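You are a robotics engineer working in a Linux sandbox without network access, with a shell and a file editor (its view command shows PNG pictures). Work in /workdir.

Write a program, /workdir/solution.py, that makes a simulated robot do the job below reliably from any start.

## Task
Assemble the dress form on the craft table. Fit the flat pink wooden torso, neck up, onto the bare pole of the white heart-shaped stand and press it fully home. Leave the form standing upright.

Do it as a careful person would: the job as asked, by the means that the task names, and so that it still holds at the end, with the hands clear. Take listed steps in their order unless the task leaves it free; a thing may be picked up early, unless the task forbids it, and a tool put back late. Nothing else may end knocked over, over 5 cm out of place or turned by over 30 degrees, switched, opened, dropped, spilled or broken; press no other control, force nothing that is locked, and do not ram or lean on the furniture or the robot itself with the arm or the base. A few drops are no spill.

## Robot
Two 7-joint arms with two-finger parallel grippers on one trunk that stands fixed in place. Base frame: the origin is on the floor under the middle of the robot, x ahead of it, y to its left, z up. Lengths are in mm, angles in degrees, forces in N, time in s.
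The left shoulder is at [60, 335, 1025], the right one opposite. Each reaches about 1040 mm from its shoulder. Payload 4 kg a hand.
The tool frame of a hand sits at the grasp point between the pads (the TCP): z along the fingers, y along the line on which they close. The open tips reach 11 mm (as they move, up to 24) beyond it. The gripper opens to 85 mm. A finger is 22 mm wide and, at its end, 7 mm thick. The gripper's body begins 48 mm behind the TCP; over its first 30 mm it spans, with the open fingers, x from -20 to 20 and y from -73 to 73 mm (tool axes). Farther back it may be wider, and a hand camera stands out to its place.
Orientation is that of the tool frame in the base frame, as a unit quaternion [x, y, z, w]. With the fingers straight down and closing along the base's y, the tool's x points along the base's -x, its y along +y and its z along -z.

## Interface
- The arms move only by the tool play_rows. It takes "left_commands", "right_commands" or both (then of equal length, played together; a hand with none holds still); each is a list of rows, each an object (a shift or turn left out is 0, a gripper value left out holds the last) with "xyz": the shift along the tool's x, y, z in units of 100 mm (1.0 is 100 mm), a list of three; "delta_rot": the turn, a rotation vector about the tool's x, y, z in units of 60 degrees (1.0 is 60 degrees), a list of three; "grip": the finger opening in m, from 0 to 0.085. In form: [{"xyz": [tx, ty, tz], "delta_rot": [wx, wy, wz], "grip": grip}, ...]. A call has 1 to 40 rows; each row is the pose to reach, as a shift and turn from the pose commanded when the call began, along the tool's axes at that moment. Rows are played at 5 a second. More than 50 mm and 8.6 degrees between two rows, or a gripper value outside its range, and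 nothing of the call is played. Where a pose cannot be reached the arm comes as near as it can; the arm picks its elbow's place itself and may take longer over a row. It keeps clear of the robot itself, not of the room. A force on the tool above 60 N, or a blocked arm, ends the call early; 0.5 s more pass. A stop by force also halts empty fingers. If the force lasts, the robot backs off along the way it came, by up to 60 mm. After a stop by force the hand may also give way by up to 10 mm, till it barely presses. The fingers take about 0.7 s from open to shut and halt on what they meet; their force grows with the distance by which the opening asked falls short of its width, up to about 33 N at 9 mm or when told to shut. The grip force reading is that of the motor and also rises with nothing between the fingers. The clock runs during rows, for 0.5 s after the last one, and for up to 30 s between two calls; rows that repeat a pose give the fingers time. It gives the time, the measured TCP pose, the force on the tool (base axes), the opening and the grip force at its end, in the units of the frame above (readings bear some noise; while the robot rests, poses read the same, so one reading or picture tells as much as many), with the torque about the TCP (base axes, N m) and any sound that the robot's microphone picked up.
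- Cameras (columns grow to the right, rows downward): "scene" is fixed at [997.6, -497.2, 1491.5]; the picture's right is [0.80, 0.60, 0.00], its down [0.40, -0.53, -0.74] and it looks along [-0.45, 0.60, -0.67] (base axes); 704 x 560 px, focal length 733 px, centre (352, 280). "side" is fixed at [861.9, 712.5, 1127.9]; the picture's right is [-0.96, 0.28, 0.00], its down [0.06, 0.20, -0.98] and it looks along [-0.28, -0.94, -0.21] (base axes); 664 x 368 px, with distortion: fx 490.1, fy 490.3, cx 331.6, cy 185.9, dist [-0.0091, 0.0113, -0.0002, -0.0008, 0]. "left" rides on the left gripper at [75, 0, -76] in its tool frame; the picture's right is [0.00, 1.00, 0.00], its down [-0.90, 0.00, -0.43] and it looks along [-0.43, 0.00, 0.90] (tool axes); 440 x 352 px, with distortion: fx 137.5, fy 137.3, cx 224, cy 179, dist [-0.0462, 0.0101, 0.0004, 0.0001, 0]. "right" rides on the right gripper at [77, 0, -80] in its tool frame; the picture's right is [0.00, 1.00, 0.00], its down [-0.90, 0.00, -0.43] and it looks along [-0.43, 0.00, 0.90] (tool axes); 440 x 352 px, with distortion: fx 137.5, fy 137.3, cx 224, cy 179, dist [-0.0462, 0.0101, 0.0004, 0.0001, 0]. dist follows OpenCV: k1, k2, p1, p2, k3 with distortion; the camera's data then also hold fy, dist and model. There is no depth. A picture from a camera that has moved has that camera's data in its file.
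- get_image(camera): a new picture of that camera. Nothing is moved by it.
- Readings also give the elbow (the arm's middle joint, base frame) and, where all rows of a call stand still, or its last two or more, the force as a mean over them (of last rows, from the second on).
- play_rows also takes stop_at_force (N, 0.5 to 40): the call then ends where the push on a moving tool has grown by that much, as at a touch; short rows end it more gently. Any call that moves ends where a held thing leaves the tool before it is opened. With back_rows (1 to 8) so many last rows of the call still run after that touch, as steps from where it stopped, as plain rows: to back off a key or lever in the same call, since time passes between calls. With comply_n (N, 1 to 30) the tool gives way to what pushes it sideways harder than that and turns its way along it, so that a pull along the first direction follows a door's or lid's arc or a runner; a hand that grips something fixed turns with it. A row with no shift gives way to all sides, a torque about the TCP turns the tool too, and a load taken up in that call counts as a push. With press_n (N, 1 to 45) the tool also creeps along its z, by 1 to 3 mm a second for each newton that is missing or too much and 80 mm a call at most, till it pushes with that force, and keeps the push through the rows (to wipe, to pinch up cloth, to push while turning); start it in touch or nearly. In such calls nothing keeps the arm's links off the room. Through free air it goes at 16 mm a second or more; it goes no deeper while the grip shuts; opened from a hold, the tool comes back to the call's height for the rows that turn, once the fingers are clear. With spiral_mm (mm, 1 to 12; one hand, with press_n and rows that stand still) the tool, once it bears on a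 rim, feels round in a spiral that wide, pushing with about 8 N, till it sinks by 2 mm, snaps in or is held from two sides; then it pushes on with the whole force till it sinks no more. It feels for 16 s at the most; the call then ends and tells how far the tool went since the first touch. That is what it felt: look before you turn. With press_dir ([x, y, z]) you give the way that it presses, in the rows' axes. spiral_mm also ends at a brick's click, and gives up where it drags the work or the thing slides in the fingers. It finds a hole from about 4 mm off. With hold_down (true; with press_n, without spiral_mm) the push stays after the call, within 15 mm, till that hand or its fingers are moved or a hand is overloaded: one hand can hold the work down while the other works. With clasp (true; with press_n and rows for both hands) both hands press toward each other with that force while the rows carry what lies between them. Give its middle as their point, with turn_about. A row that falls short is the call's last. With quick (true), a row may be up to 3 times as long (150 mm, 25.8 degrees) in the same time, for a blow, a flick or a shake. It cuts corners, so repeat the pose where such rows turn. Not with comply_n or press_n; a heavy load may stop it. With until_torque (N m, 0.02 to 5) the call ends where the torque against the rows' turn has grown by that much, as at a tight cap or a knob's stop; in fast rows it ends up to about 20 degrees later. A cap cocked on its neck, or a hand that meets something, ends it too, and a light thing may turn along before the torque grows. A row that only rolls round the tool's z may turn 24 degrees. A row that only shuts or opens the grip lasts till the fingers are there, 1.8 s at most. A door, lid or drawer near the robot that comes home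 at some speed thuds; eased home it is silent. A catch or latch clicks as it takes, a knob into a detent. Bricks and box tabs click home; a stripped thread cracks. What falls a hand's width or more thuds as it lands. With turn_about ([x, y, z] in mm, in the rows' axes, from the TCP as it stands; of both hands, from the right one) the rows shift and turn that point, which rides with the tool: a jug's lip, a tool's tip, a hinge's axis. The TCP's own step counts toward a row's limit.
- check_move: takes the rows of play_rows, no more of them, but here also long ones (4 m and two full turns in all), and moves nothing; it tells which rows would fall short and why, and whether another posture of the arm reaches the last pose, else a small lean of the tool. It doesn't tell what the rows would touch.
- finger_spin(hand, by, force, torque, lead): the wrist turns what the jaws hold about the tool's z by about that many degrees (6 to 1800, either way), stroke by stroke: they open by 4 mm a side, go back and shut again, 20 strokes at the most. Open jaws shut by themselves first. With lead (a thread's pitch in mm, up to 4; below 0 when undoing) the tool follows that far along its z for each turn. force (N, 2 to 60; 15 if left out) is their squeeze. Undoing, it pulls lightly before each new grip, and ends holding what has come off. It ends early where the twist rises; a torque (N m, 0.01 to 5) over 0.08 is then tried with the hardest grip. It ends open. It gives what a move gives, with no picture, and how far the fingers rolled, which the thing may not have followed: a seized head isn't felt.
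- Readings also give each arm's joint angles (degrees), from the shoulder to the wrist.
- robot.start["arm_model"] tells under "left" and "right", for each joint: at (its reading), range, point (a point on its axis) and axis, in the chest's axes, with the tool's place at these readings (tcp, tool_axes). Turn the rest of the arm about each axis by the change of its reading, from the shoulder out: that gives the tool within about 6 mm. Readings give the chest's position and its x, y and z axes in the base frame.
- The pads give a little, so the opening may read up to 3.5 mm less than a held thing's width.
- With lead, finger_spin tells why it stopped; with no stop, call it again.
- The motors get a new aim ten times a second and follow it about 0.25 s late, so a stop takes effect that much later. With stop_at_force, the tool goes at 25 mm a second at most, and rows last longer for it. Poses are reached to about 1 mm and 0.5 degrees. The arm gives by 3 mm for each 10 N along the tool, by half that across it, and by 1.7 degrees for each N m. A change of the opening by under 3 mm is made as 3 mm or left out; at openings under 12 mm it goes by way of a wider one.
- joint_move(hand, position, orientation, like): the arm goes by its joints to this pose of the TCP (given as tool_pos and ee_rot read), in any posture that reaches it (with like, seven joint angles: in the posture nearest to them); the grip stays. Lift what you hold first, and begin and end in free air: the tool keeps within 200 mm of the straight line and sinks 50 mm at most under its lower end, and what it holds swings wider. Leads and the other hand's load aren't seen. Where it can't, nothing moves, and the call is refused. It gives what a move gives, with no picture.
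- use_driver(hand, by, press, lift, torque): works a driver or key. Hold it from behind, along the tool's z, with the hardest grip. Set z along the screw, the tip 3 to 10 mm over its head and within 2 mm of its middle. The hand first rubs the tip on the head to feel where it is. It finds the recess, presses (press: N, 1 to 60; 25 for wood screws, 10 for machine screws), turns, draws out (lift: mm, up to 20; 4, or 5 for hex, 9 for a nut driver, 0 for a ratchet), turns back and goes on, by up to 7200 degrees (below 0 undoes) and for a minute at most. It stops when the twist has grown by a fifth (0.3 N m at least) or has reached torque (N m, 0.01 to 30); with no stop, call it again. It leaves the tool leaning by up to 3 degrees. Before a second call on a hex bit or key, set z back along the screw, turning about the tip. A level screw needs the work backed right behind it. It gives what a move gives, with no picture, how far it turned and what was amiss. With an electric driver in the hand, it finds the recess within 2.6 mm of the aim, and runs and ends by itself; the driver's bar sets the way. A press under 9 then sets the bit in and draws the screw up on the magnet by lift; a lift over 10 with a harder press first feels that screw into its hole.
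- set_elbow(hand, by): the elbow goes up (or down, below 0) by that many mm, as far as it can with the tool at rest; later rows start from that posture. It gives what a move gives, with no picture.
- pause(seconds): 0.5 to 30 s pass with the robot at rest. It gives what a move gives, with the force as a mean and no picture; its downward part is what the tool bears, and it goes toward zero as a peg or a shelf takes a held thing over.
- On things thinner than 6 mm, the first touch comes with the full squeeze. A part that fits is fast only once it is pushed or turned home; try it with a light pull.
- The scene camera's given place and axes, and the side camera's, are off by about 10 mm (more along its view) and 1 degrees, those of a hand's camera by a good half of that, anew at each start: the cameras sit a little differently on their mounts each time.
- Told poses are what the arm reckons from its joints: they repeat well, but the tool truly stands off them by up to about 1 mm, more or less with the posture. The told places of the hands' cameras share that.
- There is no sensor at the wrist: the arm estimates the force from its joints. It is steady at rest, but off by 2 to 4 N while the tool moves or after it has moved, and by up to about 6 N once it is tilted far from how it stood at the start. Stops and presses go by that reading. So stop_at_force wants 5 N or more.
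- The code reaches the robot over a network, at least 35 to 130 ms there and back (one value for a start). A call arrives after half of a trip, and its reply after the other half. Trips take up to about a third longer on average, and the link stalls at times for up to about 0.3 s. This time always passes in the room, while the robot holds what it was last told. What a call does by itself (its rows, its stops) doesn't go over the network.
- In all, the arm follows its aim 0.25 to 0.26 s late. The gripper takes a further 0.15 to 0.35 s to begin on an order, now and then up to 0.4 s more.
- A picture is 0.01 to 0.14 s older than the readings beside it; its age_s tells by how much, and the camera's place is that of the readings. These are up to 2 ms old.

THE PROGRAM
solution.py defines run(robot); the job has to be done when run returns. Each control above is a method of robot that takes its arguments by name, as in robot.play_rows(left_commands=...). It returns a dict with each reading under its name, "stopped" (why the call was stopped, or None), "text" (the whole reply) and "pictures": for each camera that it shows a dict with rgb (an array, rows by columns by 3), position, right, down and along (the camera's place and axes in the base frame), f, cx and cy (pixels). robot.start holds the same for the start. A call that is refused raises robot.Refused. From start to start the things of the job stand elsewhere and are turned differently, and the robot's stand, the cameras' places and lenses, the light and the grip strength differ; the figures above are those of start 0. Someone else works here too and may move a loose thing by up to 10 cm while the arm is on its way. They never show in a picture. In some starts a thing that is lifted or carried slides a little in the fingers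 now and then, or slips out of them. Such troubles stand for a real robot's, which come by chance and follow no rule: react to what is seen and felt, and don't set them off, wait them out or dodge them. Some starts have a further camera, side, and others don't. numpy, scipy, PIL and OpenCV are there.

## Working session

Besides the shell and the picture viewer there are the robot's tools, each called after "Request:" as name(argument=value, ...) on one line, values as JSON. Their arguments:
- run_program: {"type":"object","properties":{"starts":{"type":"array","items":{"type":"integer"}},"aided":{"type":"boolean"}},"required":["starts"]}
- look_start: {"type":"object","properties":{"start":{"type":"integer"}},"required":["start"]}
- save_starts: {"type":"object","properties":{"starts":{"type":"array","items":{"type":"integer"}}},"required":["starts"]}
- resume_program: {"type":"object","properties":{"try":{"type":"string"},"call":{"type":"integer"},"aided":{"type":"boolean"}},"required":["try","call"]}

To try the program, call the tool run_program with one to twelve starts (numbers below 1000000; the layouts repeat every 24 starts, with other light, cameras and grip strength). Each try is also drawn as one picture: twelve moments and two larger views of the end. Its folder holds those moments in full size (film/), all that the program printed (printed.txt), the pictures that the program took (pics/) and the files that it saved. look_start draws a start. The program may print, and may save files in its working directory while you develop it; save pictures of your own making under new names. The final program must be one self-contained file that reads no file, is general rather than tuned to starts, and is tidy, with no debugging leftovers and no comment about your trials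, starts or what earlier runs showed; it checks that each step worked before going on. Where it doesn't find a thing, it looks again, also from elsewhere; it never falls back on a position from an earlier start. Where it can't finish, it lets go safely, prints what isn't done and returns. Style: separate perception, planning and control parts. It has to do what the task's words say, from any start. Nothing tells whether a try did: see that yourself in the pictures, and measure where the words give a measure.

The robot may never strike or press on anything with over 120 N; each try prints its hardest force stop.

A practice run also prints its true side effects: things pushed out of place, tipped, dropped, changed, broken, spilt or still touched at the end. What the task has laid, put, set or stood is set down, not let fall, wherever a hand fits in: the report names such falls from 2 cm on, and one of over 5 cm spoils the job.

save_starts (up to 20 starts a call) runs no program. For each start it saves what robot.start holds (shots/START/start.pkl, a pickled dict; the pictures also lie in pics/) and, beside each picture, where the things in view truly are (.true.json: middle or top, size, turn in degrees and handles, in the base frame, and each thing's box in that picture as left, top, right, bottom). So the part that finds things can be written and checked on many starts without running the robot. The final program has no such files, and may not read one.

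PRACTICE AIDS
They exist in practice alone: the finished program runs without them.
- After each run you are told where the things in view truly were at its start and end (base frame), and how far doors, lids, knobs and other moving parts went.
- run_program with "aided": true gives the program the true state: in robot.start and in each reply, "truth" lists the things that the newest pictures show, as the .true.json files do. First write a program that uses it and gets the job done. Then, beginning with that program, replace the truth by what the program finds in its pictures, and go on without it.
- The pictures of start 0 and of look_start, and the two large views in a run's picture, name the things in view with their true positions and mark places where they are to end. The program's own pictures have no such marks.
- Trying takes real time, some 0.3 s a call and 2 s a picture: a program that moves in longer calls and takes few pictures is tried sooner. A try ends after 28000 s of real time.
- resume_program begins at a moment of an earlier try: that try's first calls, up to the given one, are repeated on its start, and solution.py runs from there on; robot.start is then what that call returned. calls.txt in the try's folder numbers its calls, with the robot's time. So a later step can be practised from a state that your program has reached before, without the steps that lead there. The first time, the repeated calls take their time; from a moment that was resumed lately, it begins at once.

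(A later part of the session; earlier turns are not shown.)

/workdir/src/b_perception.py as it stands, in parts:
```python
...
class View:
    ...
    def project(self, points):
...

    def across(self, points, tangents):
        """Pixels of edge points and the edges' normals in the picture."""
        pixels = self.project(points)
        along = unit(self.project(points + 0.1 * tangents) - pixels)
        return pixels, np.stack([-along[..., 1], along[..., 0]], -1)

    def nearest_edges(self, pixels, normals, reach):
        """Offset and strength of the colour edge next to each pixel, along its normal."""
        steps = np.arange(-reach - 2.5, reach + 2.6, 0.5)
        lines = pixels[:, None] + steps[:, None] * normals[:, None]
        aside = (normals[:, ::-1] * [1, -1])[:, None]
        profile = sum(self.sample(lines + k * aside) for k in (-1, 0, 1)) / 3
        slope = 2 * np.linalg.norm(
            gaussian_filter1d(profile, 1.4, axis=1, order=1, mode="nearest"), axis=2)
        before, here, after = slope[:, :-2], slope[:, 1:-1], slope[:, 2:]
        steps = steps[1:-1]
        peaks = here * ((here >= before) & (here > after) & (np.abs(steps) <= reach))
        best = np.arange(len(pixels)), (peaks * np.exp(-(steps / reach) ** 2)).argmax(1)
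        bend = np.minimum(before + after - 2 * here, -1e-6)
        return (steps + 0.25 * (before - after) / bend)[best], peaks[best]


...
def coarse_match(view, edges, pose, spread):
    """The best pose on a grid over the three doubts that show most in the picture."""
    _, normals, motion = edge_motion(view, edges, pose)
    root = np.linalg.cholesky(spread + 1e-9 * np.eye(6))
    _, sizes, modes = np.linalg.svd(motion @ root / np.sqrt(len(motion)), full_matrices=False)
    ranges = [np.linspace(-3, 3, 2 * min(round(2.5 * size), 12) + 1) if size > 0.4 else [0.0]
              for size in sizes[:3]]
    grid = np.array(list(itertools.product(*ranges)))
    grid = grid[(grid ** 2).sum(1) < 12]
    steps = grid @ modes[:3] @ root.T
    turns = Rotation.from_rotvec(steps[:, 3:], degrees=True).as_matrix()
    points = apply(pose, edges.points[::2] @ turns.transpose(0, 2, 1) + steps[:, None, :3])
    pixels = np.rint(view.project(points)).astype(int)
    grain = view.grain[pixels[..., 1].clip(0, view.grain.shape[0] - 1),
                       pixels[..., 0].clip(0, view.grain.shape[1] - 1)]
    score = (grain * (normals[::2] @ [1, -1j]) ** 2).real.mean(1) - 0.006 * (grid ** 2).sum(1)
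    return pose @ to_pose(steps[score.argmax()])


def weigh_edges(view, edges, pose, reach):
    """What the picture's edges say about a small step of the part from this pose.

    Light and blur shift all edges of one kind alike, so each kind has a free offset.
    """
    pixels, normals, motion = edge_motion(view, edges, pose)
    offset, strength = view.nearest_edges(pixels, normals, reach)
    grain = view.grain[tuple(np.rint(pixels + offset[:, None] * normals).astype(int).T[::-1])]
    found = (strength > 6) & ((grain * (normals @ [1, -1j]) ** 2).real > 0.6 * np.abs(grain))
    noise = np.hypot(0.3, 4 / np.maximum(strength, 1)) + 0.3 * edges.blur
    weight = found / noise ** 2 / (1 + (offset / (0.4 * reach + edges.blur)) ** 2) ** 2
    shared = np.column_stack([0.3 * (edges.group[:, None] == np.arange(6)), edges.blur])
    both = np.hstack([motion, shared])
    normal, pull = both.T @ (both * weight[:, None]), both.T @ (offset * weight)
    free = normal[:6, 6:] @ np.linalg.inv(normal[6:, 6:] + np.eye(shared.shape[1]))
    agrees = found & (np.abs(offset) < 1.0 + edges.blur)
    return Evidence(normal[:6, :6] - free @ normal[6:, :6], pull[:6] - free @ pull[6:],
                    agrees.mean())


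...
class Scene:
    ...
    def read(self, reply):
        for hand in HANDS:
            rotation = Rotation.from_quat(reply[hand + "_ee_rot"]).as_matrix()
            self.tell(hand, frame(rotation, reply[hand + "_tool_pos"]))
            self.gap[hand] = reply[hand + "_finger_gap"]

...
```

```bash
cd /workdir/src && python - <<'E'
s=open('b_perception.py').read()
s=s.replace("""        return (steps + 0.25 * (before - after) / bend)[best], peaks[best]""","""        return (steps + np.clip(0.25 * (before - after) / bend, -0.25, 0.25))[best], peaks[best]""")
s=s.replace("""    def across(self, points, tangents):""","""    def alignment(self, pixels, normals):
        \"\"\"From 1 where a clear edge has this normal to -1 where one crosses it.\"\"\"
        columns, rows = np.moveaxis(np.rint(pixels).astype(int), -1, 0)
        height, width = self.grain.shape
        grain = self.grain[rows.clip(0, height - 1), columns.clip(0, width - 1)]
        return (grain * (normals @ [1, -1j]) ** 2).real

    def across(self, points, tangents):""")
s=s.replace("""    pixels = np.rint(view.project(points)).astype(int)
    grain = view.grain[pixels[..., 1].clip(0, view.grain.shape[0] - 1),
                       pixels[..., 0].clip(0, view.grain.shape[1] - 1)]
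    score = (grain * (normals[::2] @ [1, -1j]) ** 2).real.mean(1) - 0.006 * (grid ** 2).sum(1)
""","""    score = view.alignment(view.project(points), normals[::2]).mean(1) - 0.006 * (grid ** 2).sum(1)
""")
s=s.replace("""    grain = view.grain[tuple(np.rint(pixels + offset[:, None] * normals).astype(int).T[::-1])]
    found = (strength > 6) & ((grain * (normals @ [1, -1j]) ** 2).real > 0.6 * np.abs(grain))
""","""    found = (strength > 5) & (view.alignment(pixels + offset[:, None] * normals, normals) > 0.12)
""")
open('b_perception.py','w').write(s)
E
cd ../dev; python t1.py
```

```text
stand [(0.93, array([839.48,  -2.54]), -120), (0.66, array([ 952.29, -199.64]), -144), (0.64, array([ 959.95, -131.83]), 138), (0.64, array([754.9 ,  76.77]), 162), (0.62, array([704.81,  76.66]), -156)] 1.3859367370605469
img left stand 0.8636363636363636 [839.82  -3.29 761.75] -118.2 [ 0. -0.  1.] 0.03s
torso [(0.97, array([782.01,  74.  ]), 90), (0.49, array([ 944.99, -129.22]), -150), (0.48, array([832.77,  24.83]), -168), (0.44, array([817.22, -13.01]), -60), (0.44, array([ 923.99, -128.  ]), -90)] 1.7898070812225342
img left torso 1.0 [780.47  75.99 766.57] 89.7 [-0. -0.  1.] 0.02s
   mount [ 0.47 -0.49  0.76 -0.3  -0.32 -0.04] 760.5761416784057
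img left stand 0.8278145695364238 [836.82  -2.15 762.  ] -118.9 [0. 0. 1.] 0.03s
img left torso 1.0 [780.32  75.88 767.68] 89.1 [-0.  0.  1.] 0.02s
   mount [ 1.32 -1.99  2.32 -0.66 -0.63  0.51] 761.7093333070711
img left stand 0.8985507246376812 [837.04  -1.85 761.67] -118.9 [0. 0. 1.] 0.02s
img left torso 0.9181818181818182 [780.34  77.75 767.42] 88.9 [0. 0. 1.] 0.03s
   mount [-0.45 -1.68  1.21 -0.64 -0.67  0.59] 762.5204176618308
img left stand 0.8896103896103896 [837.6    0.34 762.65] -118.5 [0. 0. 1.] 0.02s
img left torso 0.6272727272727273 [771.21 127.83 871.2 ] 89.4 [-0.    0.01  1.  ] 0.02s
   mount [-0.98 -1.51  1.14 -0.58 -0.47  0.2 ] 762.6710264137503
img right stand None [837.6    0.32 762.69] -118.5 [0. 0. 1.] 0.00s
img right torso 0.6338028169014085 [770.39 125.77 870.96] 89.4 [-0.    0.01  1.  ] 0.01s
   mount [-0.66 -1.58  7.78  0.05  0.03 -0.36] 762.6223289442905
img right stand None [837.2    0.04 762.65] -118.4 [0. 0. 1.] 0.00s
img right torso 0.203125 [770.59 125.37 871.06] 89.4 [-0.    0.01  1.  ] 0.01s
   mount [-0.66 -1.58  7.78  0.05  0.03 -0.36] 762.6223289442905
img left stand 0.8766233766233766 [837.14  -0.06 762.68] -118.5 [0. 0. 1.] 0.02s
img left torso 0.7534246575342466 [770.59 127.64 871.14] 89.3 [-0.    0.01  1.  ] 0.02s
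   mount [-0.66 -1.12  1.18 -0.57 -0.49  0.22] 762.7194185170814
img left stand 0.8311688311688312 [837.19  -0.09 762.77] -118.5 [0. 0. 1.] 0.02s
img left torso 1.0 [770.63 127.29 871.2 ] 89.4 [-0.    0.02  1.  ] 0.02s
   mount [-0.26 -1.17  1.6  -0.59 -0.49  0.21] 762.290907850558
img left stand 0.9285714285714286 [838.63  -0.09 762.46] -118.2 [0. 0. 1.] 0.02s
img left torso 1.0 [770.66 127.49 870.26] 89.7 [-0.    0.02  1.  ] 0.02s
   mount [-0.76 -2.15  1.43 -0.61 -0.33 -0.14] 762.347539309669
img right stand None [838.84   0.1  762.37] -118.1 [0. 0. 1.] 0.00s
img right torso 0.6296296296296297 [772.72 126.89 869.66] 89.8 [-0.    0.04  1.  ] 0.02s
   mount [ 2.93  0.02  6.7  -0.18 -0.75 -0.49] 761.9626108711504
```

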